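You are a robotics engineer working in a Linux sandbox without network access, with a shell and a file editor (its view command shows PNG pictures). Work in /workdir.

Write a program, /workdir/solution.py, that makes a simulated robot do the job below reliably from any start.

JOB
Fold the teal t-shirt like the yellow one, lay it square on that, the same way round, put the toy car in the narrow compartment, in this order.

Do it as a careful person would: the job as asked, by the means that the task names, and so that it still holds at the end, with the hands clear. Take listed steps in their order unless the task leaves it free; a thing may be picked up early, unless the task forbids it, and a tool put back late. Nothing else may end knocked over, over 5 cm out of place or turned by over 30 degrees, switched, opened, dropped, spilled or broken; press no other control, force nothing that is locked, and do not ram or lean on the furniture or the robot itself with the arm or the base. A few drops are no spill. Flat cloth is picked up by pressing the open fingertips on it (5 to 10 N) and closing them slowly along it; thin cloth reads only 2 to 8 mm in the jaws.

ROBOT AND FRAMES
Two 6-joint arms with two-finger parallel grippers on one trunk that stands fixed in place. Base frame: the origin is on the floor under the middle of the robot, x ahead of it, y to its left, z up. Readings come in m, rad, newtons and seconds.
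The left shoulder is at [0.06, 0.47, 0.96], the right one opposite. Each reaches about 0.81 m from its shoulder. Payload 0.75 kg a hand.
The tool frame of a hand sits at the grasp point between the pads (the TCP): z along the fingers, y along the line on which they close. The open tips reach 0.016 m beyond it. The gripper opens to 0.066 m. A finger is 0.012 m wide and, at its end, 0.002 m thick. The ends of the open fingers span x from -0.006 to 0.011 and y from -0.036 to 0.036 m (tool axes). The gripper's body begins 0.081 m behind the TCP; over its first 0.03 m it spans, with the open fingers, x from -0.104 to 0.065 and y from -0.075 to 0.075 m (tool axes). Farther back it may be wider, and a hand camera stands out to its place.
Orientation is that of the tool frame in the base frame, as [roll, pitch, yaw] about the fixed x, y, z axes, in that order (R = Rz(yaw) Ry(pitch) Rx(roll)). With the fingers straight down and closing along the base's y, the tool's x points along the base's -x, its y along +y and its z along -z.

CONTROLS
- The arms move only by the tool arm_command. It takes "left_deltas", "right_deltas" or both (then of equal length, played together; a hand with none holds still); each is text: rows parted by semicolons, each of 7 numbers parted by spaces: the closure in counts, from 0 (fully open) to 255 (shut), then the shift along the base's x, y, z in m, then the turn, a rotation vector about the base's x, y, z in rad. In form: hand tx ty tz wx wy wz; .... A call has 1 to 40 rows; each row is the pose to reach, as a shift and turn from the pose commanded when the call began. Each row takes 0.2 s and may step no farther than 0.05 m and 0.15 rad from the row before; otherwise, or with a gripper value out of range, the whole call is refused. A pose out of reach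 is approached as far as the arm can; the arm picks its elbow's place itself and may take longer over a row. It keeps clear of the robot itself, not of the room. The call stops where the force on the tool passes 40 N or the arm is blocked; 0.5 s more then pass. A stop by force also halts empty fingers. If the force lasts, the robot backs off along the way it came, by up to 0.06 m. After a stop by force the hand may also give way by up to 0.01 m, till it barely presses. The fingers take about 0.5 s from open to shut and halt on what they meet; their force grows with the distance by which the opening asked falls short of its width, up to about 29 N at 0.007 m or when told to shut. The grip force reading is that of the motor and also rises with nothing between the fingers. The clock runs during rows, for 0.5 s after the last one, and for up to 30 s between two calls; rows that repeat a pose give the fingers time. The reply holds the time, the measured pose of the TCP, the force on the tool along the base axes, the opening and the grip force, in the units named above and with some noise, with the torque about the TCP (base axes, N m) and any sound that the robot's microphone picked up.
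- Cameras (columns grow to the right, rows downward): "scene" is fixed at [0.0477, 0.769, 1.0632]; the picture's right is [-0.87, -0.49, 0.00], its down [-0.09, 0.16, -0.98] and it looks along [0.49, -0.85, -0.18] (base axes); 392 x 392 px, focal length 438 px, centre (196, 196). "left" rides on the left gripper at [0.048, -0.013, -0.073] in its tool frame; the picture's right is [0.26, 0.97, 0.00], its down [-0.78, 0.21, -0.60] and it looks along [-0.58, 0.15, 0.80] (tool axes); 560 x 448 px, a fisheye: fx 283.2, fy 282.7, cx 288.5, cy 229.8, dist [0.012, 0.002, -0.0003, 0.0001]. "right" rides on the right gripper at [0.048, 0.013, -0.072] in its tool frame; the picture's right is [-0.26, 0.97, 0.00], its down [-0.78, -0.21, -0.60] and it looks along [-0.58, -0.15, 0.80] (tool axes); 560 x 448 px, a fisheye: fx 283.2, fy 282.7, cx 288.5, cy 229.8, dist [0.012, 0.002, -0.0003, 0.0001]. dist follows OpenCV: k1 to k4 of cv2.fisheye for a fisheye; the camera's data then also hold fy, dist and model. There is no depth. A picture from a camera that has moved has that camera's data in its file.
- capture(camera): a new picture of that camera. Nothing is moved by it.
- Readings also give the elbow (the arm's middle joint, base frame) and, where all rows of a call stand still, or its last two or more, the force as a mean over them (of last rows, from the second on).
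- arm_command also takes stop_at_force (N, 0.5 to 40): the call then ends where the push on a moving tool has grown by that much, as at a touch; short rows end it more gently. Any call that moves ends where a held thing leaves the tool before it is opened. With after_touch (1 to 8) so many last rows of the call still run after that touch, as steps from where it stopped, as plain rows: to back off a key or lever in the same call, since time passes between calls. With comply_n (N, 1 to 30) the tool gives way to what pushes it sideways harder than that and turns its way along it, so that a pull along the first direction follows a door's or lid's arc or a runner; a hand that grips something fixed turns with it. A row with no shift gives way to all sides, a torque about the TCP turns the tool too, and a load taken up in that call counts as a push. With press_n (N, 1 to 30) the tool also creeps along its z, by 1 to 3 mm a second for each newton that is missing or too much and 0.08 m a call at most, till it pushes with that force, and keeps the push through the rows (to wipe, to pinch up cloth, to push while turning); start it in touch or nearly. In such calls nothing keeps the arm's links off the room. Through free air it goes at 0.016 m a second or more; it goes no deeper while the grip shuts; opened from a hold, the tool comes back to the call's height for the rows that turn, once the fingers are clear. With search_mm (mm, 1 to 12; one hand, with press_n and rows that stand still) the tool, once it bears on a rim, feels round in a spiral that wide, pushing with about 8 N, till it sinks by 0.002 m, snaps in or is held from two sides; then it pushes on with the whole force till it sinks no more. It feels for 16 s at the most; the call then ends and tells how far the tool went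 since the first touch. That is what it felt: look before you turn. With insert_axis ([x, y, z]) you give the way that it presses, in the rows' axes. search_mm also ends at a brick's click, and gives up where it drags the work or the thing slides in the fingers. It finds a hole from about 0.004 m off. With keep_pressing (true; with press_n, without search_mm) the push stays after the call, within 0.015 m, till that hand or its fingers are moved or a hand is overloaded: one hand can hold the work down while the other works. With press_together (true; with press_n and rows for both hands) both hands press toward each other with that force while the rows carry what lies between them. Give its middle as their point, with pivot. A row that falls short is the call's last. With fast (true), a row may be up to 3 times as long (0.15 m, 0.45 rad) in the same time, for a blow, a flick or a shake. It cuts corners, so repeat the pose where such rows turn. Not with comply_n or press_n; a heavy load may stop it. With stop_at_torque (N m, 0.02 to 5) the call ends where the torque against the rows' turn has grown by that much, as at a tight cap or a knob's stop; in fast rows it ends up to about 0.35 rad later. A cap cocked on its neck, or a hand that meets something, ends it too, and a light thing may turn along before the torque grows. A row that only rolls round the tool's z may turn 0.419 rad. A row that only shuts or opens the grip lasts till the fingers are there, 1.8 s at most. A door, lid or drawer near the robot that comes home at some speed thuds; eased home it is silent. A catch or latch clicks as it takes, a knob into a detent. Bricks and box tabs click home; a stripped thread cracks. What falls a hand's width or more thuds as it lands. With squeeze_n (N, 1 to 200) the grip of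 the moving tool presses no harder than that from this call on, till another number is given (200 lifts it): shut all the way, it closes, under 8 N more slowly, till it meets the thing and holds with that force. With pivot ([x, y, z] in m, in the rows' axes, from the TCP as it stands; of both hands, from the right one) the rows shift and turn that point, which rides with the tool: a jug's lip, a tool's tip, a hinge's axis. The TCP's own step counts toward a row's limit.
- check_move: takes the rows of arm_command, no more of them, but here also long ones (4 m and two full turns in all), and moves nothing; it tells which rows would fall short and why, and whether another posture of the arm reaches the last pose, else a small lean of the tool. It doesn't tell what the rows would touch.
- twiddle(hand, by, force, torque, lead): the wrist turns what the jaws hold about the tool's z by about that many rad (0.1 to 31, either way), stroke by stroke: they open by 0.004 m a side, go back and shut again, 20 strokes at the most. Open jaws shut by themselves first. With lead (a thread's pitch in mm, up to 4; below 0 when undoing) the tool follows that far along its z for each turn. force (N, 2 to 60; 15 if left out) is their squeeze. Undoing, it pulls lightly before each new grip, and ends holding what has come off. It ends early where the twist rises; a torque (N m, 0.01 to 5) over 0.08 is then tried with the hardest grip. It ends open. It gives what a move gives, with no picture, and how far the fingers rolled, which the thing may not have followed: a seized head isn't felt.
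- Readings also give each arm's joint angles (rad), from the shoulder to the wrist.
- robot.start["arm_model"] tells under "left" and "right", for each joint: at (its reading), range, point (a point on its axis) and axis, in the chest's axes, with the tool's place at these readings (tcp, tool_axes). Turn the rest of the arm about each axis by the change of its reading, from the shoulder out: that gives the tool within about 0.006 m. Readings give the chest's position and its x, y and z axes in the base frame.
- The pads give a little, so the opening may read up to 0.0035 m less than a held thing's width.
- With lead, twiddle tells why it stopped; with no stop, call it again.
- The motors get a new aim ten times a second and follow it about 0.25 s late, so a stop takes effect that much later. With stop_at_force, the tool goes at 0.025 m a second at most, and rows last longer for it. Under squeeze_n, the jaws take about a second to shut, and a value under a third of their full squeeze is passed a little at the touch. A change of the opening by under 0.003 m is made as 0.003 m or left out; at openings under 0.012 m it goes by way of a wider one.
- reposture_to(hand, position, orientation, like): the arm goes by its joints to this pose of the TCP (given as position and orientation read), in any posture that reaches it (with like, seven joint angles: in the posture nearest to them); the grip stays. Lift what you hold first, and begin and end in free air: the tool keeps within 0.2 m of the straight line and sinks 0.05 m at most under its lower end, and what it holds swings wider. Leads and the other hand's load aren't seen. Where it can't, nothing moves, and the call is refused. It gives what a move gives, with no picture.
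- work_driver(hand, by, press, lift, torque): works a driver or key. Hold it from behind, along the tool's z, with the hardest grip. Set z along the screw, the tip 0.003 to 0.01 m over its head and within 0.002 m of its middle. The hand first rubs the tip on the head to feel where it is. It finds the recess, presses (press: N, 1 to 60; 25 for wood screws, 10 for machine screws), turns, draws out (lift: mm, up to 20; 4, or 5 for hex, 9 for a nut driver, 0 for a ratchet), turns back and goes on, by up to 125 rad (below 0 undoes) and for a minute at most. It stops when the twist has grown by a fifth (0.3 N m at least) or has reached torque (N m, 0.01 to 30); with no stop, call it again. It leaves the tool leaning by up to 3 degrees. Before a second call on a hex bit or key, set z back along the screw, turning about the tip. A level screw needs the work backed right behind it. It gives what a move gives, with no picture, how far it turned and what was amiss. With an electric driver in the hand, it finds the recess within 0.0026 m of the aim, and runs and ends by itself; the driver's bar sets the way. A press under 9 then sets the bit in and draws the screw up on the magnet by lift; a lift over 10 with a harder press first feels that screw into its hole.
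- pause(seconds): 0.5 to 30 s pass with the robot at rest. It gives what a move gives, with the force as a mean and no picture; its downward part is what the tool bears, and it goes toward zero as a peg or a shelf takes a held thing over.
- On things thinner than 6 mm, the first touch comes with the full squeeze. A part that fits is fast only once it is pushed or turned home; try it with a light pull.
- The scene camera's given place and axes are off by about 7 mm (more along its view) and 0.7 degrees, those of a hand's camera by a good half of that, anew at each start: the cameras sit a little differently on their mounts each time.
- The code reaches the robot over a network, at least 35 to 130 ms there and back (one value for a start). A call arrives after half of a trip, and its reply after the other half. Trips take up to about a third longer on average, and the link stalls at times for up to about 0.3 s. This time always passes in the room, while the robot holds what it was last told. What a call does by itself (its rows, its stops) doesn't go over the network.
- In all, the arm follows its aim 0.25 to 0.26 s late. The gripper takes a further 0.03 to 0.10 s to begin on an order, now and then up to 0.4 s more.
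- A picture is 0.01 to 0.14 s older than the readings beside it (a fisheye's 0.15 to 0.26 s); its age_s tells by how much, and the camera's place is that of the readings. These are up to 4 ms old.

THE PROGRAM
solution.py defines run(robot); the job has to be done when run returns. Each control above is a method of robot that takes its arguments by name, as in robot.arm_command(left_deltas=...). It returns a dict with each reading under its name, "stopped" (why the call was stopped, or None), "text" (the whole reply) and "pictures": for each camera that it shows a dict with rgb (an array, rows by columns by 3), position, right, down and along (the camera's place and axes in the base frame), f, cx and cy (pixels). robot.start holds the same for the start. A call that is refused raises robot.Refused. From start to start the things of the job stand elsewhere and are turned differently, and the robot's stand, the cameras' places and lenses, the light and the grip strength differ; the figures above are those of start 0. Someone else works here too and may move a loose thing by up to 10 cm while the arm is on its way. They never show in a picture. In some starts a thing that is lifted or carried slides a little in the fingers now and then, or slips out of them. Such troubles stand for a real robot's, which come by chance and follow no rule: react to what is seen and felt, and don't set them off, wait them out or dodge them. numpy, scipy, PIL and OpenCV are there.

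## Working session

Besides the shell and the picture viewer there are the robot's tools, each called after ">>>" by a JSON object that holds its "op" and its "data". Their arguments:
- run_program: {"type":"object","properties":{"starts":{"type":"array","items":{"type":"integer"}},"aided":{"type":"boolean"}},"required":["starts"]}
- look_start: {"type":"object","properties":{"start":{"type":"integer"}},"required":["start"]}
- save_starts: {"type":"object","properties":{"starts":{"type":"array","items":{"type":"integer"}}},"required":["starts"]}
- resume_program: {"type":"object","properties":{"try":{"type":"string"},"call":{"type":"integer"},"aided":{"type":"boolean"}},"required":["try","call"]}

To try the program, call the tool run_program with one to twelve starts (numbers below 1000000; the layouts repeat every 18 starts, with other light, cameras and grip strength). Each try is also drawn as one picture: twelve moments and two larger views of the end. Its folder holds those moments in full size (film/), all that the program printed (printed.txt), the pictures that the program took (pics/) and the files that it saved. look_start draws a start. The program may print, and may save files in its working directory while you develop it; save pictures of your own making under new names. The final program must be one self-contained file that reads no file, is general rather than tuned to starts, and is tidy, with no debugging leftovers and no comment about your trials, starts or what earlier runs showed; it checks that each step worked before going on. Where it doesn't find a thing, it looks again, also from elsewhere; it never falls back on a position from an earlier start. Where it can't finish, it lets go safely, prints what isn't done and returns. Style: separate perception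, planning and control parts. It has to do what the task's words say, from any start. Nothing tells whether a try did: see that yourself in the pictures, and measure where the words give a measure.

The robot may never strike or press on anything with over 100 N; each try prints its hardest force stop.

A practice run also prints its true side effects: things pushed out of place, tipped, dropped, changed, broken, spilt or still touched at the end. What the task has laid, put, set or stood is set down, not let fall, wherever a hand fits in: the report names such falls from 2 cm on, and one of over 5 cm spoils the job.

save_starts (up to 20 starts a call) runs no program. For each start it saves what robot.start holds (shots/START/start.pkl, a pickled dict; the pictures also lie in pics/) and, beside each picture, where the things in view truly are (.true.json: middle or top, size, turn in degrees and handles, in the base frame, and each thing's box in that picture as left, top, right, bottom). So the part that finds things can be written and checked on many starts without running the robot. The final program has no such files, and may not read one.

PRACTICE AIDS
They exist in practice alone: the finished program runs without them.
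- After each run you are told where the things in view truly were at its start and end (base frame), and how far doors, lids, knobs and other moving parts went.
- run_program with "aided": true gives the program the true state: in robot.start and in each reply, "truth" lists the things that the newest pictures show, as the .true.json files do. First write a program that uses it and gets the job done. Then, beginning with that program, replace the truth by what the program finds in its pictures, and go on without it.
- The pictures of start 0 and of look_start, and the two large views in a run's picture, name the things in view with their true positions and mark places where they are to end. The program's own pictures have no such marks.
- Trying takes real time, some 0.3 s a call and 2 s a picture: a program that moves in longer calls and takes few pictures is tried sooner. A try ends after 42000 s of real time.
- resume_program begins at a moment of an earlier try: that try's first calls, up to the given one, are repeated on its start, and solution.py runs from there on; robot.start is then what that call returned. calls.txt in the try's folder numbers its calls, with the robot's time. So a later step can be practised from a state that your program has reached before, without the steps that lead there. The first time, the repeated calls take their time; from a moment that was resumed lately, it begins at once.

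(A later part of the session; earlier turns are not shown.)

>>> {"op": "run_program", "data": {"starts": [36,37,38,39,40,41,43,44,45,46,48,51], "aided": true}}

```text
start 36: the program ran to its end; ended at 471 s after 255 calls; force stops 0; side effects: none; picture: runs/053_start36/film.png
truly, at the start (base frame, m): teal t-shirt middle [0.573, 0.34, 0.762], its own corners (two of the hem, then the upper outer ends) [[0.488, 0.322, 0.742], [0.578, 0.256, 0.741], [0.635, 0.278, 0.741], [0.464, 0.392, 0.741]], the middle of its top edge [0.634, 0.346, 0.742], 26% lying open; toy car middle [0.475, -0.253, 0.759], turned 115.0 degrees; narrow compartment top [0.601, -0.318, 0.77], turned -82.0 degrees
truly, at the end (base frame, m): teal t-shirt middle [0.741, -0.278, 0.804], its own corners (two of the hem, then the upper outer ends) [[0.808, -0.25, 0.797], [0.746, -0.234, 0.788], [0.73, -0.31, 0.786], [0.752, -0.287, 0.794]], the middle of its top edge [0.839, -0.246, 0.786], 28% lying open; toy car middle [0.601, -0.315, 0.789], turned 98.0 degrees; narrow compartment top [0.601, -0.315, 0.77], turned -81.0 degrees; small glue bottle middle [0.485, -0.52, 0.793], turned -90.0 degrees; round paste brush middle [0.396, -0.554, 0.757], turned 0.0 degrees; spare roller sleeve middle [0.563, -0.495, 0.77], turned 90.0 degrees; small glue bottle middle [0.485, -0.592, 0.793], turned -70.0 degrees; pink gift box middle [0.722, -0.297, 0.774], turned -81.0 degrees
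Trouble in lay_on_pile: the car was not caught
undone []

start 37: the program ran to its end; ended at 445 s after 242 calls; force stops 0; side effects: none; picture: runs/053_start37/film.png
truly, at the start (base frame, m): teal t-shirt middle [0.519, 0.275, 0.762], its own corners (two of the hem, then the upper outer ends) [[0.433, 0.265, 0.742], [0.516, 0.191, 0.741], [0.575, 0.207, 0.741], [0.416, 0.337, 0.741]], the middle of its top edge [0.58, 0.275, 0.742], 26% lying open; toy car middle [0.458, -0.416, 0.759], turned 60.0 degrees; narrow compartment top [0.62, -0.337, 0.77], turned -63.0 degrees
truly, at the end (base frame, m): teal t-shirt middle [0.729, -0.246, 0.802], its own corners (two of the hem, then the upper outer ends) [[0.783, -0.21, 0.79], [0.747, -0.208, 0.786], [0.746, -0.284, 0.791], [0.714, -0.242, 0.81]], the middle of its top edge [0.792, -0.183, 0.786], 31% lying open; toy car middle [0.612, -0.328, 0.789], turned 118.0 degrees; narrow compartment top [0.615, -0.336, 0.77], turned -61.0 degrees; small glue bottle middle [0.485, -0.52, 0.793], turned -90.0 degrees; round paste brush middle [0.396, -0.554, 0.757], turned 0.0 degrees; spare roller sleeve middle [0.563, -0.495, 0.77], turned 90.0 degrees; small glue bottle middle [0.485, -0.592, 0.793], turned -70.0 degrees
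undone []

start 38: the program ran to its end; ended at 302 s after 161 calls; force stops 0; side effects: none; picture: runs/053_start38/film.png
truly, at the start (base frame, m): teal t-shirt middle [0.472, 0.385, 0.762], its own corners (two of the hem, then the upper outer ends) [[0.386, 0.389, 0.742], [0.456, 0.302, 0.741], [0.516, 0.308, 0.741], [0.38, 0.463, 0.741]], the middle of its top edge [0.533, 0.375, 0.742], 25% lying open; toy car middle [0.421, -0.144, 0.759], turned -91.0 degrees; narrow compartment top [0.505, -0.285, 0.77], turned -92.0 degrees; pink gift box middle [0.627, -0.289, 0.774], turned -92.0 degrees; folded yellow t-shirt middle [0.659, -0.289, 0.774], turned -92.0 degrees; folded white t-shirt middle [0.66, -0.29, 0.754], turned -92.0 degrees; spare roller sleeve middle [0.513, -0.445, 0.77], turned 90.0 degrees; small glue bottle middle [0.435, -0.47, 0.793], turned -90.0 degrees
truly, at the end (base frame, m): teal t-shirt middle [0.374, 0.149, 0.762], its own corners (two of the hem, then the upper outer ends) [[0.43, 0.195, 0.742], [0.328, -0.021, 0.743], [0.371, 0.199, 0.773], [0.438, 0.167, 0.748]], the middle of its top edge [0.441, 0.239, 0.758], 26% lying open; toy car middle [0.421, -0.144, 0.759], turned -91.0 degrees; narrow compartment top [0.505, -0.285, 0.77], turned -92.0 degrees; small glue bottle middle [0.435, -0.47, 0.793], turned -90.0 degrees; spare roller sleeve middle [0.513, -0.445, 0.77], turned 90.0 degrees; round paste brush middle [0.346, -0.504, 0.757], turned 0.0 degrees; pink gift box middle [0.627, -0.289, 0.774], turned -92.0 degrees; small glue bottle middle [0.435, -0.542, 0.793], turned -70.0 degrees; spare roller sleeve middle [0.513, -0.508, 0.77], turned 90.0 degrees; folded yellow t-shirt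 middle [0.659, -0.289, 0.774], turned -92.0 degrees; spare roller sleeve middle [0.513, -0.571, 0.77], turned 90.0 degrees; folded white t-shirt middle [0.66, -0.29, 0.754], turned -92.0 degrees
The shirt is folded anew: it is creased
Trouble in spread: the shirt has not come to lie open on its back
halted

start 39: the program ran to its end; ended at 406 s after 220 calls; force stops 0; side effects: none; picture: runs/053_start39/film.png
truly, at the start (base frame, m): teal t-shirt middle [0.517, 0.339, 0.762], its own corners (two of the hem, then the upper outer ends) [[0.431, 0.33, 0.742], [0.514, 0.255, 0.741], [0.572, 0.27, 0.741], [0.414, 0.402, 0.741]], the middle of its top edge [0.578, 0.338, 0.742], 25% lying open; toy car middle [0.376, -0.192, 0.759], turned 142.0 degrees; narrow compartment top [0.493, -0.311, 0.77], turned -75.0 degrees
truly, at the end (base frame, m): teal t-shirt middle [0.634, -0.276, 0.801], its own corners (two of the hem, then the upper outer ends) [[0.688, -0.251, 0.8], [0.686, -0.26, 0.799], [0.645, -0.3, 0.797], [0.608, -0.259, 0.803]], the middle of its top edge [0.721, -0.249, 0.787], 29% lying open; toy car middle [0.487, -0.313, 0.789], turned 105.0 degrees; narrow compartment top [0.488, -0.313, 0.77], turned -75.0 degrees; pink gift box middle [0.606, -0.281, 0.774], turned -75.0 degrees; small glue bottle middle [0.385, -0.52, 0.793], turned -90.0 degrees; spare roller sleeve middle [0.463, -0.495, 0.77], turned 90.0 degrees; folded yellow t-shirt middle [0.637, -0.272, 0.774], turned -75.0 degrees; spare roller sleeve middle [0.463, -0.558, 0.77], turned 90.0 degrees; round paste brush middle [0.296, -0.554, 0.757], turned 0.0 degrees; small glue bottle middle [0.385, -0.592, 0.793], turned -70.0 degrees; folded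 white t-shirt middle [0.637, -0.269, 0.754], turned -75.0 degrees
undone []

start 40: the program ran to its end; ended at 345 s after 181 calls; force stops 0; side effects: none; picture: runs/053_start40/film.png
truly, at the start (base frame, m): teal t-shirt middle [0.495, 0.339, 0.762], its own corners (two of the hem, then the upper outer ends) [[0.414, 0.369, 0.742], [0.454, 0.265, 0.741], [0.514, 0.253, 0.741], [0.431, 0.441, 0.741]], the middle of its top edge [0.55, 0.311, 0.742], 26% lying open; toy car middle [0.389, -0.154, 0.759], turned 9.0 degrees; narrow compartment top [0.587, -0.272, 0.77], turned -77.0 degrees; pink gift box middle [0.706, -0.244, 0.774], turned -77.0 degrees
truly, at the end (base frame, m): teal t-shirt middle [0.427, -0.234, 0.804], its own corners (two of the hem, then the upper outer ends) [[0.47, -0.187, 0.797], [0.466, -0.22, 0.79], [0.455, -0.23, 0.792], [0.402, -0.207, 0.797]], the middle of its top edge [0.512, -0.184, 0.786], 28% lying open; toy car middle [0.473, -0.438, 0.759], turned 1.0 degrees; narrow compartment top [0.283, -0.28, 0.77], turned -72.0 degrees; folded yellow t-shirt middle [0.429, -0.23, 0.774], turned -72.0 degrees; pink gift box middle [0.398, -0.241, 0.774], turned -72.0 degrees; folded white t-shirt middle [0.428, -0.227, 0.754], turned -72.0 degrees; small glue bottle middle [0.485, -0.52, 0.793], turned -90.0 degrees; spare roller sleeve middle [0.563, -0.495, 0.77], turned 90.0 degrees; round paste brush middle [0.396, -0.554, 0.757], turned 0.0 degrees
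The shirt is folded anew: it is not of the yellow one's size
halted

start 41: the program ran to its end; ended at 451 s after 262 calls; force stops 0; side effects: none; picture: runs/053_start41/film.png
truly, at the start (base frame, m): teal t-shirt middle [0.473, 0.407, 0.762], its own corners (two of the hem, then the upper outer ends) [[0.391, 0.378, 0.742], [0.49, 0.324, 0.741], [0.543, 0.352, 0.741], [0.358, 0.444, 0.741]], the middle of its top edge [0.533, 0.42, 0.742], 25% lying open; toy car middle [0.296, -0.196, 0.759], turned -85.0 degrees; narrow compartment top [0.411, -0.063, 0.77], turned -106.0 degrees; pink gift box middle [0.529, -0.096, 0.774], turned -106.0 degrees; folded yellow t-shirt middle [0.56, -0.104, 0.774], turned -106.0 degrees; folded white t-shirt middle [0.558, -0.105, 0.754], turned -106.0 degrees
truly, at the end (base frame, m): teal t-shirt middle [0.547, -0.095, 0.802], its own corners (two of the hem, then the upper outer ends) [[0.616, -0.089, 0.799], [0.587, -0.109, 0.79], [0.582, -0.108, 0.799], [0.545, -0.085, 0.793]], the middle of its top edge [0.64, -0.096, 0.787], 28% lying open; toy car middle [0.407, -0.065, 0.789], turned -109.0 degrees; narrow compartment top [0.404, -0.06, 0.77], turned -107.0 degrees; small glue bottle middle [0.385, -0.42, 0.793], turned -90.0 degrees; spare roller sleeve middle [0.463, -0.395, 0.77], turned 90.0 degrees; small glue bottle middle [0.385, -0.492, 0.793], turned -70.0 degrees; spare roller sleeve middle [0.463, -0.458, 0.77], turned 90.0 degrees; round paste brush middle [0.296, -0.454, 0.757], turned 0.0 degrees; spare roller sleeve middle [0.463, -0.521, 0.77], turned 90.0 degrees; pink gift box middle [0.52, -0.096, 0.774], turned -107.0 degrees; folded yellow t-shirt middle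 [0.554, -0.105, 0.774], turned -107.0 degrees; red nozzle cap middle [0.355, -0.56, 0.751], turned 90.0 degrees; red nozzle cap middle [0.4, -0.56, 0.751], turned 90.0 degrees; folded white t-shirt middle [0.55, -0.106, 0.754], turned -107.0 degrees; spare roller sleeve middle [0.463, -0.584, 0.77], turned 90.0 degrees
undone []

start 43: the program ran to its end; ended at 350 s after 196 calls; force stops 0; side effects: none; picture: runs/053_start43/film.png
truly, at the start (base frame, m): teal t-shirt middle [0.474, 0.234, 0.762], its own corners (two of the hem, then the upper outer ends) [[0.391, 0.259, 0.742], [0.439, 0.158, 0.741], [0.499, 0.15, 0.741], [0.403, 0.331, 0.741]], the middle of its top edge [0.53, 0.21, 0.742], 26% lying open; toy car middle [0.398, -0.285, 0.759], turned 3.0 degrees; narrow compartment top [0.535, -0.376, 0.77], turned -96.0 degrees; pink gift box middle [0.656, -0.389, 0.774], turned -96.0 degrees; small glue bottle middle [0.435, -0.57, 0.793], turned -90.0 degrees; spare roller sleeve middle [0.513, -0.545, 0.77], turned 90.0 degrees
truly, at the end (base frame, m): teal t-shirt middle [0.423, -0.204, 0.804], its own corners (two of the hem, then the upper outer ends) [[0.478, -0.159, 0.798], [0.459, -0.223, 0.796], [0.433, -0.194, 0.796], [0.41, -0.191, 0.796]], the middle of its top edge [0.498, -0.145, 0.787], 26% lying open; toy car middle [0.356, -0.065, 0.759], turned 1.0 degrees; narrow compartment top [0.284, -0.254, 0.77], turned -76.0 degrees; folded yellow t-shirt middle [0.435, -0.215, 0.774], turned -76.0 degrees; pink gift box middle [0.402, -0.224, 0.774], turned -76.0 degrees; folded white t-shirt middle [0.434, -0.212, 0.754], turned -76.0 degrees
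The shirt is folded anew: its collar is tucked in
halted

start 44: the program ran to its end; ended at 287 s after 150 calls; force stops 0; side effects: none; picture: runs/053_start44/film.png
truly, at the start (base frame, m): teal t-shirt middle [0.58, 0.32, 0.762], its own corners (two of the hem, then the upper outer ends) [[0.494, 0.315, 0.742], [0.573, 0.236, 0.741], [0.632, 0.248, 0.741], [0.481, 0.388, 0.741]], the middle of its top edge [0.641, 0.316, 0.742], 25% lying open; toy car middle [0.412, -0.225, 0.759], turned -106.0 degrees; narrow compartment top [0.551, -0.203, 0.77], turned -106.0 degrees; pink gift box middle [0.669, -0.237, 0.774], turned -106.0 degrees; folded yellow t-shirt middle [0.7, -0.246, 0.774], turned -106.0 degrees; folded white t-shirt middle [0.697, -0.247, 0.754], turned -106.0 degrees
truly, at the end (base frame, m): teal t-shirt middle [0.473, 0.128, 0.754], its own corners (two of the hem, then the upper outer ends) [[0.531, 0.139, 0.757], [0.52, 0.122, 0.754], [0.484, 0.115, 0.745], [0.461, 0.149, 0.749]], the middle of its top edge [0.576, 0.143, 0.742], 32% lying open; toy car middle [0.412, -0.225, 0.759], turned -106.0 degrees; narrow compartment top [0.547, -0.235, 0.77], turned -87.0 degrees; small glue bottle middle [0.485, -0.52, 0.793], turned -90.0 degrees; pink gift box middle [0.669, -0.229, 0.774], turned -87.0 degrees; round paste brush middle [0.396, -0.554, 0.757], turned 0.0 degrees; spare roller sleeve middle [0.563, -0.495, 0.77], turned 90.0 degrees
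The shirt is folded anew: it is not of the yellow one's size
halted

start 45: the program ran to its end; ended at 356 s after 201 calls; force stops 0; side effects: none; picture: runs/053_start45/film.png
truly, at the start (base frame, m): teal t-shirt middle [0.551, 0.259, 0.762], its own corners (two of the hem, then the upper outer ends) [[0.465, 0.259, 0.742], [0.539, 0.175, 0.741], [0.599, 0.184, 0.741], [0.456, 0.332, 0.741]], the middle of its top edge [0.612, 0.251, 0.742], 25% lying open; toy car middle [0.353, -0.347, 0.759], turned -115.0 degrees; narrow compartment top [0.503, -0.328, 0.77], turned -66.0 degrees; pink gift box middle [0.614, -0.278, 0.774], turned -66.0 degrees; folded yellow t-shirt middle [0.643, -0.263, 0.774], turned -66.0 degrees; folded white t-shirt middle [0.642, -0.263, 0.754], turned -66.0 degrees
truly, at the end (base frame, m): teal t-shirt middle [0.408, -0.201, 0.808], its own corners (two of the hem, then the upper outer ends) [[0.456, -0.134, 0.795], [0.401, -0.166, 0.786], [0.427, -0.178, 0.814], [0.387, -0.221, 0.8]], the middle of its top edge [0.482, -0.152, 0.798], 23% lying open; toy car middle [0.347, -0.457, 0.759], turned 175.0 degrees; narrow compartment top [0.285, -0.269, 0.77], turned -69.0 degrees; folded yellow t-shirt middle [0.43, -0.213, 0.774], turned -69.0 degrees; pink gift box middle [0.399, -0.226, 0.774], turned -69.0 degrees; folded white t-shirt middle [0.429, -0.21, 0.754], turned -69.0 degrees; small glue bottle middle [0.435, -0.57, 0.793], turned -90.0 degrees
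The shirt is folded anew: its collar is tucked in
halted

start 46: the program ran to its end; ended at 464 s after 271 calls; force stops 0; side effects: none; picture: runs/053_start46/film.png
truly, at the start (base frame, m): teal t-shirt middle [0.591, 0.444, 0.762], its own corners (two of the hem, then the upper outer ends) [[0.507, 0.466, 0.742], [0.558, 0.366, 0.741], [0.618, 0.36, 0.741], [0.517, 0.539, 0.741]], the middle of its top edge [0.648, 0.422, 0.742], 25% lying open; toy car middle [0.399, -0.311, 0.759], turned 84.0 degrees; narrow compartment top [0.515, -0.22, 0.77], turned -82.0 degrees; pink gift box middle [0.635, -0.203, 0.774], turned -82.0 degrees; small glue bottle middle [0.485, -0.42, 0.793], turned -90.0 degrees; folded yellow t-shirt middle [0.668, -0.198, 0.774], turned -82.0 degrees; folded white t-shirt middle [0.668, -0.196, 0.754], turned -82.0 degrees; round paste brush middle [0.396, -0.454, 0.757], turned 0.0 degrees; spare roller sleeve middle [0.563, -0.395, 0.77], turned 90.0 degrees
truly, at the end (base frame, m): teal t-shirt middle [0.663, -0.195, 0.803], its own corners (two of the hem, then the upper outer ends) [[0.703, -0.152, 0.792], [0.715, -0.199, 0.793], [0.68, -0.193, 0.79], [0.646, -0.157, 0.801]], the middle of its top edge [0.75, -0.154, 0.786], 28% lying open; toy car middle [0.51, -0.216, 0.789], turned 97.0 degrees; narrow compartment top [0.51, -0.221, 0.77], turned -82.0 degrees; small glue bottle middle [0.485, -0.42, 0.793], turned -90.0 degrees; round paste brush middle [0.396, -0.454, 0.757], turned 0.0 degrees; small glue bottle middle [0.485, -0.492, 0.793], turned -70.0 degrees; spare roller sleeve middle [0.563, -0.395, 0.77], turned 90.0 degrees; pink gift box middle [0.63, -0.204, 0.774],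 turned -82.0 degrees; spare roller sleeve middle [0.563, -0.458, 0.77], turned 90.0 degrees; red nozzle cap middle [0.455, -0.56, 0.751], turned 90.0 degrees; spare roller sleeve middle [0.563, -0.521, 0.77], turned 90.0 degrees; folded yellow t-shirt middle [0.665, -0.198, 0.774], turned -82.0 degrees; red nozzle cap middle [0.5, -0.56, 0.751], turned 90.0 degrees
undone []

start 48: the program ran to its end; ended at 454 s after 261 calls; force stops 0; side effects: none; picture: runs/053_start48/film.png
truly, at the start (base frame, m): teal t-shirt middle [0.448, 0.273, 0.762], its own corners (two of the hem, then the upper outer ends) [[0.372, 0.313, 0.742], [0.399, 0.204, 0.741], [0.456, 0.185, 0.741], [0.397, 0.382, 0.741]], the middle of its top edge [0.499, 0.238, 0.742], 25% lying open; toy car middle [0.289, -0.329, 0.759], turned -179.0 degrees; narrow compartment top [0.508, -0.204, 0.77], turned -87.0 degrees; pink gift box middle [0.63, -0.197, 0.774], turned -87.0 degrees; folded yellow t-shirt middle [0.663, -0.194, 0.774], turned -87.0 degrees; folded white t-shirt middle [0.663, -0.192, 0.754], turned -87.0 degrees
truly, at the end (base frame, m): teal t-shirt middle [0.648, -0.204, 0.804], its own corners (two of the hem, then the upper outer ends) [[0.65, -0.265, 0.789], [0.683, -0.209, 0.786], [0.672, -0.204, 0.801], [0.617, -0.17, 0.786]], the middle of its top edge [0.756, -0.179, 0.786], 28% lying open; toy car middle [0.506, -0.207, 0.789], turned -87.0 degrees; narrow compartment top [0.507, -0.203, 0.77], turned -86.0 degrees; small glue bottle middle [0.385, -0.52, 0.793], turned -90.0 degrees; spare roller sleeve middle [0.463, -0.495, 0.77], turned 90.0 degrees; pink gift box middle [0.629, -0.196, 0.774], turned -86.0 degrees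; spare roller sleeve middle [0.463, -0.558, 0.77], turned 90.0 degrees; round paste brush middle [0.296, -0.554, 0.757], turned 0.0 degrees; small glue bottle middle [0.385, -0.592, 0.793], turned -70.0 degrees; folded yellow t-shirt middle [0.662, -0.193, 0.774], turned -87.0 degrees
undone []

start 51: the program ran to its end; ended at 341 s after 182 calls; force stops 1, the hardest at 40 N; side effects: none; picture: runs/053_start51/film.png
truly, at the start (base frame, m): teal t-shirt middle [0.411, 0.293, 0.762], its own corners (two of the hem, then the upper outer ends) [[0.327, 0.271, 0.742], [0.42, 0.21, 0.741], [0.475, 0.234, 0.741], [0.299, 0.34, 0.741]], the middle of its top edge [0.471, 0.302, 0.742], 26% lying open; toy car middle [0.338, -0.162, 0.759], turned -149.0 degrees; narrow compartment top [0.496, -0.21, 0.77], turned -106.0 degrees; pink gift box middle [0.613, -0.245, 0.774], turned -106.0 degrees
truly, at the end (base frame, m): teal t-shirt middle [0.344, 0.151, 0.76], its own corners (two of the hem, then the upper outer ends) [[0.357, 0.178, 0.742], [0.28, -0.027, 0.742], [0.421, 0.151, 0.741], [0.346, 0.164, 0.754]], the middle of its top edge [0.402, 0.209, 0.742], 30% lying open; toy car middle [0.338, -0.162, 0.759], turned -149.0 degrees; narrow compartment top [0.489, -0.235, 0.77], turned -87.0 degrees; small glue bottle middle [0.385, -0.52, 0.793], turned -90.0 degrees; pink gift box middle [0.611, -0.229, 0.774], turned -87.0 degrees; spare roller sleeve middle [0.463, -0.495, 0.77], turned 90.0 degrees; round paste brush middle [0.296, -0.554, 0.757], turned 0.0 degrees; spare roller sleeve middle [0.463, -0.558, 0.77], turned 90.0 degrees; folded yellow t-shirt middle [0.644, -0.227, 0.774], turned -87.0 degrees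; small glue bottle middle [0.385, -0.592, 0.793], turned -70.0 degrees; folded white t-shirt middle [0.644, -0.226, 0.754], turned -87.0 degrees
The shirt is folded anew: its collar is tucked in
Trouble in spread: the shirt has not come to lie open on its back
halted
```

```bash
cd /workdir; ls runs | tail -15; wc -l src/*.py; cat dev/g.sh
```

```text
052_start23
052_start28
052_start6
053_start36
053_start37
053_start38
053_start39
053_start40
053_start41
053_start43
053_start44
053_start45
053_start46
053_start48
053_start51
  204 src/a_geometry.py
  195 src/b1_calibration.py
  231 src/b2_things.py
  187 src/b3_shirt.py
  410 src/c_planning.py
  251 src/d_control.py
  389 src/e_task.py
 1867 total
#!/bin/bash
for r in /workdir/runs/$1*; do echo == $(basename $r); grep -E "PINCH|stopped|SHORT|NOTE" $r/log.txt | sed 's/np.float64//g; s/array//g; s/\([0-9]\.[0-9][0-9][0-9][0-9]\)[0-9]*/\1/g' | cut -c1-${2:-200}; done
```

```bash
cd /workdir; cat src/e_task.py
```

```text
# =====================================================================================
# The job
# =====================================================================================

MOST_STEPS = 70
VIEWPOINTS = ((-25, 0.0, -0.05), (20, 0.0, 0.04), (-55, 0.05, -0.12), (0, 0.12, 0.08), (-10, -0.08, 0.0))
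FOLDING, LAYING, STOWING = "fold the t-shirt", "lay it on the yellow one", "put the car in the compartment"


class Job:
    """The steps of the job. Each looks first, checks what the last one left, and names the next."""

    def __init__(self, robot):
        self.robot = robot
        self.hands = Hands(robot)
        self.arms = self.hands.arms
        self.undone = [FOLDING, LAYING, STOWING]
        self.bench = self.room = self.box = self.pile = self.compartment = self.car = self.heap = None
        self.home = None            # where the box stood when it was first moved
        self.shirt_place = self.collar = None
        self.way_back = None        # how to put back a held thing other than the shirt
        self.surveys = self.failed_liftings = self.foldings = 0

    def work(self, step, most=MOST_STEPS):
        for _ in range(most):
            try:
                if self.hands.adrift:
                    self.hands.rest()
                step = step()
            except (Failure, ValueError, self.robot.Refused) as trouble:
                print(f"Trouble in {step.__name__}: {trouble}")
                self.let_go()
            if step is None:
                return

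    # ---------------------------------------------------------------- looking

    def views_of(self, place, height):
        """Ever more pictures of a place, from several sides."""
        hand = "left" if place[1] > self.bench.right else "right"
        views, side = [], SIDES[hand]
        self.hands.make_room_for(hand)
        for yaw, ahead, across in VIEWPOINTS:
            pose = viewing(self.arms[hand], place + [ahead, across * side], height, rad(yaw) * side)
            self.hands.travel(FULL_OPENING, **{hand: pose})
            views += self.hands.look(hand)
            yield views

    def look_at_shirt(self, level=0.004, height=0.45, enough=None):
        """Find the shirt; looks on till all of it is seen, or as much as is `enough`."""
        shirt = None
        for views in self.views_of(self.shirt_place, height):
            shirt = find_shirt(views, level)
            if shirt and (enough(shirt) if enough else shirt.whole and len(views) > 1):
                break
        if shirt is None:
            self.shirt_place = self.box.centre if self.shirt_place[1] > 0 else hanging_place(self.bench)
            raise Failure("the teal shirt is not seen")
        self.heap = shirt.block(0.0)._replace(top=TABLE_Z + 2 * PACKET_HEIGHT)
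        self.shirt_place = self.heap.centre
        return shirt

    def look_at_box(self):
        """Find the box again, and with it what it holds; gives the pictures."""
        for views in self.views_of(self.box.centre, 0.42):
            box = find_box(views, self.pile) if len(views) > 1 else None
            if box and dist(box.size, self.box.size) < 0.015:
                self.box_is_at(box._replace(size=self.box.size))
                return views
        raise Failure("the box is not seen")

    def box_is_at(self, box):
        self.pile, self.compartment = self.pile.carried(self.box, box), self.compartment.carried(self.box, box)
        self.box = box

    def floor_at(self, place):
        """The height of what a thing at this place would rest on."""
        if self.box.distance(place) > 0:
            return 0.0
        if self.compartment.distance(place) < 0.003:
            return COMPARTMENT_FLOOR
        return PILE_HEIGHT + PACKET_HEIGHT * (LAYING not in self.undone)

    def car_in(self, views):
        """The car in these pictures, on the table or in the box."""
        for floor in (0.0, COMPARTMENT_FLOOR, self.floor_at(self.pile.centre)):
            car = find_car(views, floor)
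            if car and self.floor_at(car.centre) == floor:
                return car
        return None

    def look_at_car(self):
        """Find the car where it was last, else anywhere on the table."""
        places = [np.array([self.bench.near + ahead, y]) for ahead in (0.15, 0.42) for y in (-0.4, -0.1, 0.2)]
        for place in [self.car.centre] + places:
            for views in itertools.islice(self.views_of(place, 0.33), 2):
                car = self.car_in(views[-1:])
                if car:
                    self.car = car
                    return
        raise Failure("the car is not seen")

    # ---------------------------------------------------------------- getting ready

    def survey(self):
        hands, views = self.hands, []
        shift = np.array([(0.0, 0.0, 0.0), (0.03, -0.05, 0.02), (-0.02, 0.04, 0.01)])[self.surveys % 3]
        self.surveys += 1
        for poses in survey_poses(shift):
            hands.travel(**poses)
            views += hands.look(*HANDS)
        table = calibrate(views, list(self.arms.values()))
        self.bench = bench_on(table)
        hands.aim = {h: hands.pose(h) for h in HANDS}
        self.pile, self.car = find_pile(views), find_car(views)
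        self.box = self.pile and find_box(views, self.pile)
        shirt = find_shirt(views, 0.004)
        if not (self.box and self.car and shirt):
            raise Failure("not all things of the job are seen")
        self.shirt_place = shirt.block(0.0).centre
        self.compartment = find_compartment(views, self.box, self.pile)
        self.room = Room(views, table, [self.box, self.car, shirt.block(0.0)])
        return self.spread

    def make_way(self, needed):
        """Take the car off the blocks that are needed."""
        for _ in range(5):
            self.look_at_car()
            parking = parking_place(self.arms, self.bench, self.room, needed, self.car)
            if min(block.distance(self.car.outline()).min() for block in needed) > 0.016:
                return
            if dist(self.car.centre, parking.centre) < 0.012:
                return
            self.carry_car(parking)
        raise Failure("the car stays in the way")

    # ---------------------------------------------------------------- folding

    def spread(self):
        """Lift the shirt by a sleeve, take its lowest corner, and lay it out with one side folded over."""
        hands, left = self.hands, self.arms["left"]
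        self.undone = [FOLDING, LAYING, STOWING]
        shirt = self.look_at_shirt()
        if self.box.distance(shirt.outline).min() < 0 or self.shirt_place[1] < self.bench.right:
            return self.fetch
        aside = box_off_the_bench(self.bench, self.home or self.box)
        if self.box.offset(aside) > 0.03 or folding_space(self.bench).distance(self.car.outline()).min() < 0:
            self.make_way([folding_space(self.bench), *passing(self.box, aside)])
            self.move_box(aside, 0.015)
            shirt = self.look_at_shirt()
        corner = corner_to_lift(left, shirt, self.bench, self.failed_liftings // 2)
        self.failed_liftings += 1
        if corner is None:
            return self.fetch
        hands.travel(FULL_OPENING, right=round_the_hanging_end(self.arms["right"], self.bench)[0])
        hands.pinch("left", lambda extra: corner_pinch(left, corner, 0.012 + extra), 0.03)
        self.shirt_place = np.array([self.bench.near + 0.15, self.bench.right + 0.2])
        hands.move(0.04, left=hoisting(left, hands.aim["left"], self.bench))
        span = self.take_hanging_end()
        self.failed_liftings = 0
        hands.move(**diagonal_lay(self.arms, self.bench, span))
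        hands.release(["left"], 0.03)
        self.lay_out()
        return self.fold_side

    def take_hanging_end(self):
        """Take the hanging shirt's lowest end with the right hand; gives the length between the hands."""
        hands, arm = self.hands, self.arms["right"]
        arc = round_the_hanging_end(arm, self.bench)
        for higher in (-0.003, 0.008, 0.02):
            views = hands.look("right", wait=1.0)
            hands.move(0.04, 0.13, right=arc[1:])
            holder = hands.pose("left").tip
            ends = hanging_ends(views + hands.look("right"), holder)
            if ends:
                end = max(ends, key=lambda end: dist(end, holder)) + higher * UP
                hands.move(0.03, opening=0.055, right=taking_the_end(arm, self.bench, end))
                hands.set_opening(["right"], SHUT, 2)
                if hands.holding["right"]:
                    return dist(holder, end)
            hands.move(0.04, 0.13, FULL_OPENING, right=arc[::-1])
        raise Failure("the shirt's hanging end was not caught")

    def lay_out(self):
        """Take the shoulder above the hem corner that the right hand holds, and lay the shirt on its front."""
        hands = self.hands
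        shirt = self.look_at_shirt(enough=lambda shirt: shirt.star is not None)
        lie = fit_pattern(shirt, OPEN_TOP)
        if lie.fit < 0.8 or shirt.star is None or dist(lie.table(HEM_CORNER), hands.pose("right").tip[:2]) > 0.09:
            raise Failure("the shirt has not come to lie open on its back")
        hands.pinch("left", lambda extra: shoulder_pinch(self.arms["left"], shirt, lie, 0.018 + extra))
        held = hands.held()
        if not 0.27 < dist(held["left"].tip, held["right"].tip) < 0.36:
            raise Failure("the hands do not hold the ends of one side")
        ways, turning = curtain_lay(self.arms, self.bench, held)
        hands.move(0.033, **ways)
        hands.move(0.02, right=turning)
        hands.release(HANDS)
        self.shirt_place = np.array([self.bench.near + 0.15, self.bench.right + 0.18])

    def fetch(self):
        """Bring a shirt that lies in the box or off the bench back onto the bench."""
        hand = min(HANDS, key=lambda h: self.arms[h].radius(self.shirt_place))
        shirt = self.look_at_shirt(self.floor_at(self.shirt_place) + 0.01)
        pose = fetching_pinch(self.arms[hand], shirt, self.box, self.floor_at)
        self.hands.make_room_for(hand)
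        self.hands.pinch(hand, lambda extra: raised(pose, -extra), 0.04)
        self.hands.move(0.035, **{hand: setting_down(self.arms[hand], raised(pose, 0.05), self.bench)})
        self.hands.release([hand], 0.04)
        self.shirt_place = hanging_place(self.bench)
        return self.spread

    def start_again(self, fault):
        print("The shirt is folded anew:", fault)
        self.foldings += 1
        return self.spread

    def leeway(self):
        """By how much the checks on the folds are eased, so that the job does not go round for ever."""
        return 0.002 * max(self.foldings - 1, 0)

    def fold_side(self):
        """Fold the side that still lies open over the back."""
        shirt = self.look_at_shirt()
        lie = fit_pattern(shirt, OPEN_SIDE)
        corner = shirt.corner_near(lie.table(HEM_CORNER))
        folded = np.median(folded_edge(shirt, lie))
        if lie.fit < 0.8 or corner is None or shirt.star is not None or abs(folded - 0.08) > 0.025 + self.leeway():
            return self.start_again("it does not lie flat on its front with one side folded")
        self.collar = lie.angle + np.pi / 2
        self.hands.pinch("left", lambda extra: sleeve_pinch(self.arms["left"], shirt, lie, 0.013 + extra), 0.023)
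        self.hands.pinch("right", lambda extra: hem_pinch(self.arms["right"], corner, 0.02 + extra), 0.03, TWO_LAYERS)
        crease = np.clip(STRIP_WIDTH - folded, 0.074, 0.086)
        self.hands.move(0.025, 0.13, **side_fold(self.arms, lie, self.hands.held(), crease))
        self.hands.release(HANDS)
        return self.fold_across

    def fold_across(self):
        """Turn the strip's collar toward the robot, then fold the collar half over the hem half."""
        shirt = self.look_at_shirt(0.008, 0.48)
        strip = shirt.block(self.collar)
        if np.abs(strip.size - (STRIP_LENGTH, STRIP_WIDTH)).max() > 0.035 + self.leeway():
            return self.start_again("its sides are not folded in")
        if abs(wrap(strip.yaw - np.pi)) > rad(25):
            self.hands.drag("left", strip_swing(self.arms["left"], self.bench, strip))
            self.collar, self.shirt_place = np.pi, np.array([self.bench.near + 0.17, 0.13])
            return self.fold_across
        strip = strip.facing(0.0)
        self.hands.scoop(side_scoops(strip, shirt.sides(strip, FLIP_HOLD - strip.size[0] / 2), SQUARELY), 0.045)
        self.hands.move(0.025, 0.13, **collar_flip(self.arms, self.bench, strip, self.hands.held()))
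        self.hands.withdraw(0.04)
        self.shirt_place = self.shirt_place - [0.06, 0.0]
        return self.lay_on_pile

    # ---------------------------------------------------------------- laying

    def lay_on_pile(self):
        """Bring the box within reach of both hands, and carry the folded shirt onto the yellow one."""
        views = self.look_at_box()
        self.pile = find_pile(views) or self.pile
        self.compartment = find_compartment(views, self.box, self.pile)
        shirt = self.look_at_shirt(0.018, 0.38)
        packet = shirt.block(0.0)
        fault = packet_fault(shirt, packet, self.leeway() + 0.004)
        if fault:
            return self.start_again(fault)
        self.undone = [LAYING, STOWING]
        scoops = side_scoops(packet, shirt.sides(packet, packet.size[0] / 2 - CARRY_HOLD), ASLANT)
        place = box_for_laying(self.arms, self.bench, self.room, self.box, self.pile, scoops)
        if place is not self.box:
            self.make_way(scooping_space(self.arms, packet, scoops) + passing(self.box, place, self.home or self.box))
            self.slide_box(place)
            return self.lay_on_pile
        self.hands.scoop(scoops, 0.064, max(dist(scoops["left"][0], scoops["right"][0]) - CARRY_SPAN, 0.044) / 2)
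        self.hands.move(0.02, 0.08, **carrying(self.arms, packet, self.hands.held(), self.pile))
        self.hands.withdraw(0.03)
        return self.check_pile

    def check_pile(self):
        self.look_at_box()
        self.shirt_place = self.pile.centre
        shirt = self.look_at_shirt(PILE_HEIGHT + PACKET_HEIGHT, 0.42)
        local = self.pile.local(shirt.outline)
        fault = packet_fault(shirt, shirt.block(self.pile.yaw), self.leeway())
        if np.abs(np.abs([local.min(0), local.max(0)]) - PACKET_SIZE / 2).max() > 0.023 + self.leeway():
            fault = "it does not lie square on the yellow one"
        if fault:
            return self.start_again(fault)
        self.undone = [STOWING]
        return self.stow_car

    # ---------------------------------------------------------------- the car and the box

    def stow_car(self):
        """Put the box back where it stood, and the car into its narrow compartment."""
        if self.home:
            self.return_box()
        else:
            self.look_at_box()
        self.look_at_car()
        if self.compartment.distance(self.car.centre) > 0:
            self.carry_car(self.car._replace(centre=self.compartment.centre, yaw=self.compartment.yaw + np.pi / 2))
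            return self.stow_car
        self.undone = []
        return None

    def carry_car(self, goal):
        """Carry the car to its goal or, if no hand reaches both, to where the other hand can take it on."""
        hands, obstacles = self.hands, [self.box, self.heap]
        able = [h for h in HANDS if self.arms[h].radius([self.car.centre, goal.centre]).max() < CAR_REACH]
        hand = min(able or HANDS, key=lambda h: self.arms[h].radius(self.car.centre))
        arm = self.arms[hand]
        goal = goal if able else handover_place(self.arms, self.bench, self.room, obstacles, self.car)
        goal = goal._replace(top=TABLE_Z + self.floor_at(goal.centre) + CAR_HEIGHT)
        hands.make_room_for(hand)
        hands.travel(FULL_OPENING, **{hand: raised(car_grip(arm, self.car), 0.11)})
        car = self.car_in(hands.look(hand))
        if car is None or dist(car.centre, self.car.centre) > 0.02:
            raise Failure("the car is no longer where it was")
        grip = car_grip(arm, car)
        hands.move(0.02, opening=0.056, **{hand: raised(grip, 0.045)})
        hands.move(0.015, **{hand: hands.corrected(hand, grip)})
        hands.set_opening([hand], SHUT, 3)
        self.way_back = []
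        if not 0.018 < hands.width[hand] < 0.045:
            raise Failure("the car was not caught")
        way = car_way(arm, obstacles, car, goal)
        self.way_back = way[-2::-1] + [grip]
        hands.move(0.022, **{hand: way})
        hands.move(0.012, **{hand: hands.corrected(hand, car_set_down(arm, goal, hands.width[hand]))})
        hands.release([hand], hands.width[hand] + 0.006)
        self.car, self.way_back = goal, None

    def return_box(self):
        self.move_box(self.home, 0.018)
        self.home = None

    def move_box(self, place, leeway):
        """Slide the box till it is seen to stand at this place."""
        for attempt in range(4):
            self.look_at_box()
            if self.box.offset(place) < leeway + 0.005 * attempt:
                return
            self.slide_box(place)
        raise Failure("the box does not come to its place")

    def slide_box(self, place):
        """Take the box by its end wall and slide it."""
        hands, arm = self.hands, self.arms["right"]
        hands.make_room_for("right")
        hands.travel(0.03, right=wall_grip(arm, self.box, 0.17))
        hands.move(0.018, right=wall_grip(arm, self.box, 0.047))
        hands.set_opening(["right"], SHUT, 3)
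        self.way_back = []
        if not hands.holding["right"]:
            raise Failure("the box's wall was not caught")
        self.home = self.home or self.box
        hands.move(0.02, 0.06, right=wall_grip(arm, place, 0.047, wall_twist(self.box, place)))
        hands.release(["right"], 0.03)
        self.way_back = None
        self.box_is_at(place)

    # ---------------------------------------------------------------- ending

    def let_go(self):
        """Set down what the hands hold, and send them to rest."""
        hands, way_back, self.way_back = self.hands, self.way_back, None
        holding = [h for h in HANDS if hands.holding[h]]
        hands.holding = {h: False for h in HANDS}
        for action in (lambda: hands.release([h for h in HANDS if h not in holding[:1]], 0.04),
                       lambda: hands.move(**{h: setting_down(self.arms[h], hands.aim[h], self.bench)
                                             if way_back is None else way_back for h in holding[:1]}),
                       lambda: hands.release(holding[:1], 0.04, 0.14), hands.rest):
            try:
                action()
            except (Failure, self.robot.Refused) as trouble:
                print("Trouble in letting go:", trouble)

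    def tidy_up(self):
        if self.home:
            self.return_box()
        self.hands.rest()


def run(robot):
    job = Job(robot)
    job.work(job.survey)
    job.work(job.tidy_up, 3)
    print("Not done: " + ", ".join(job.undone) if job.undone else "The job is done.")
```

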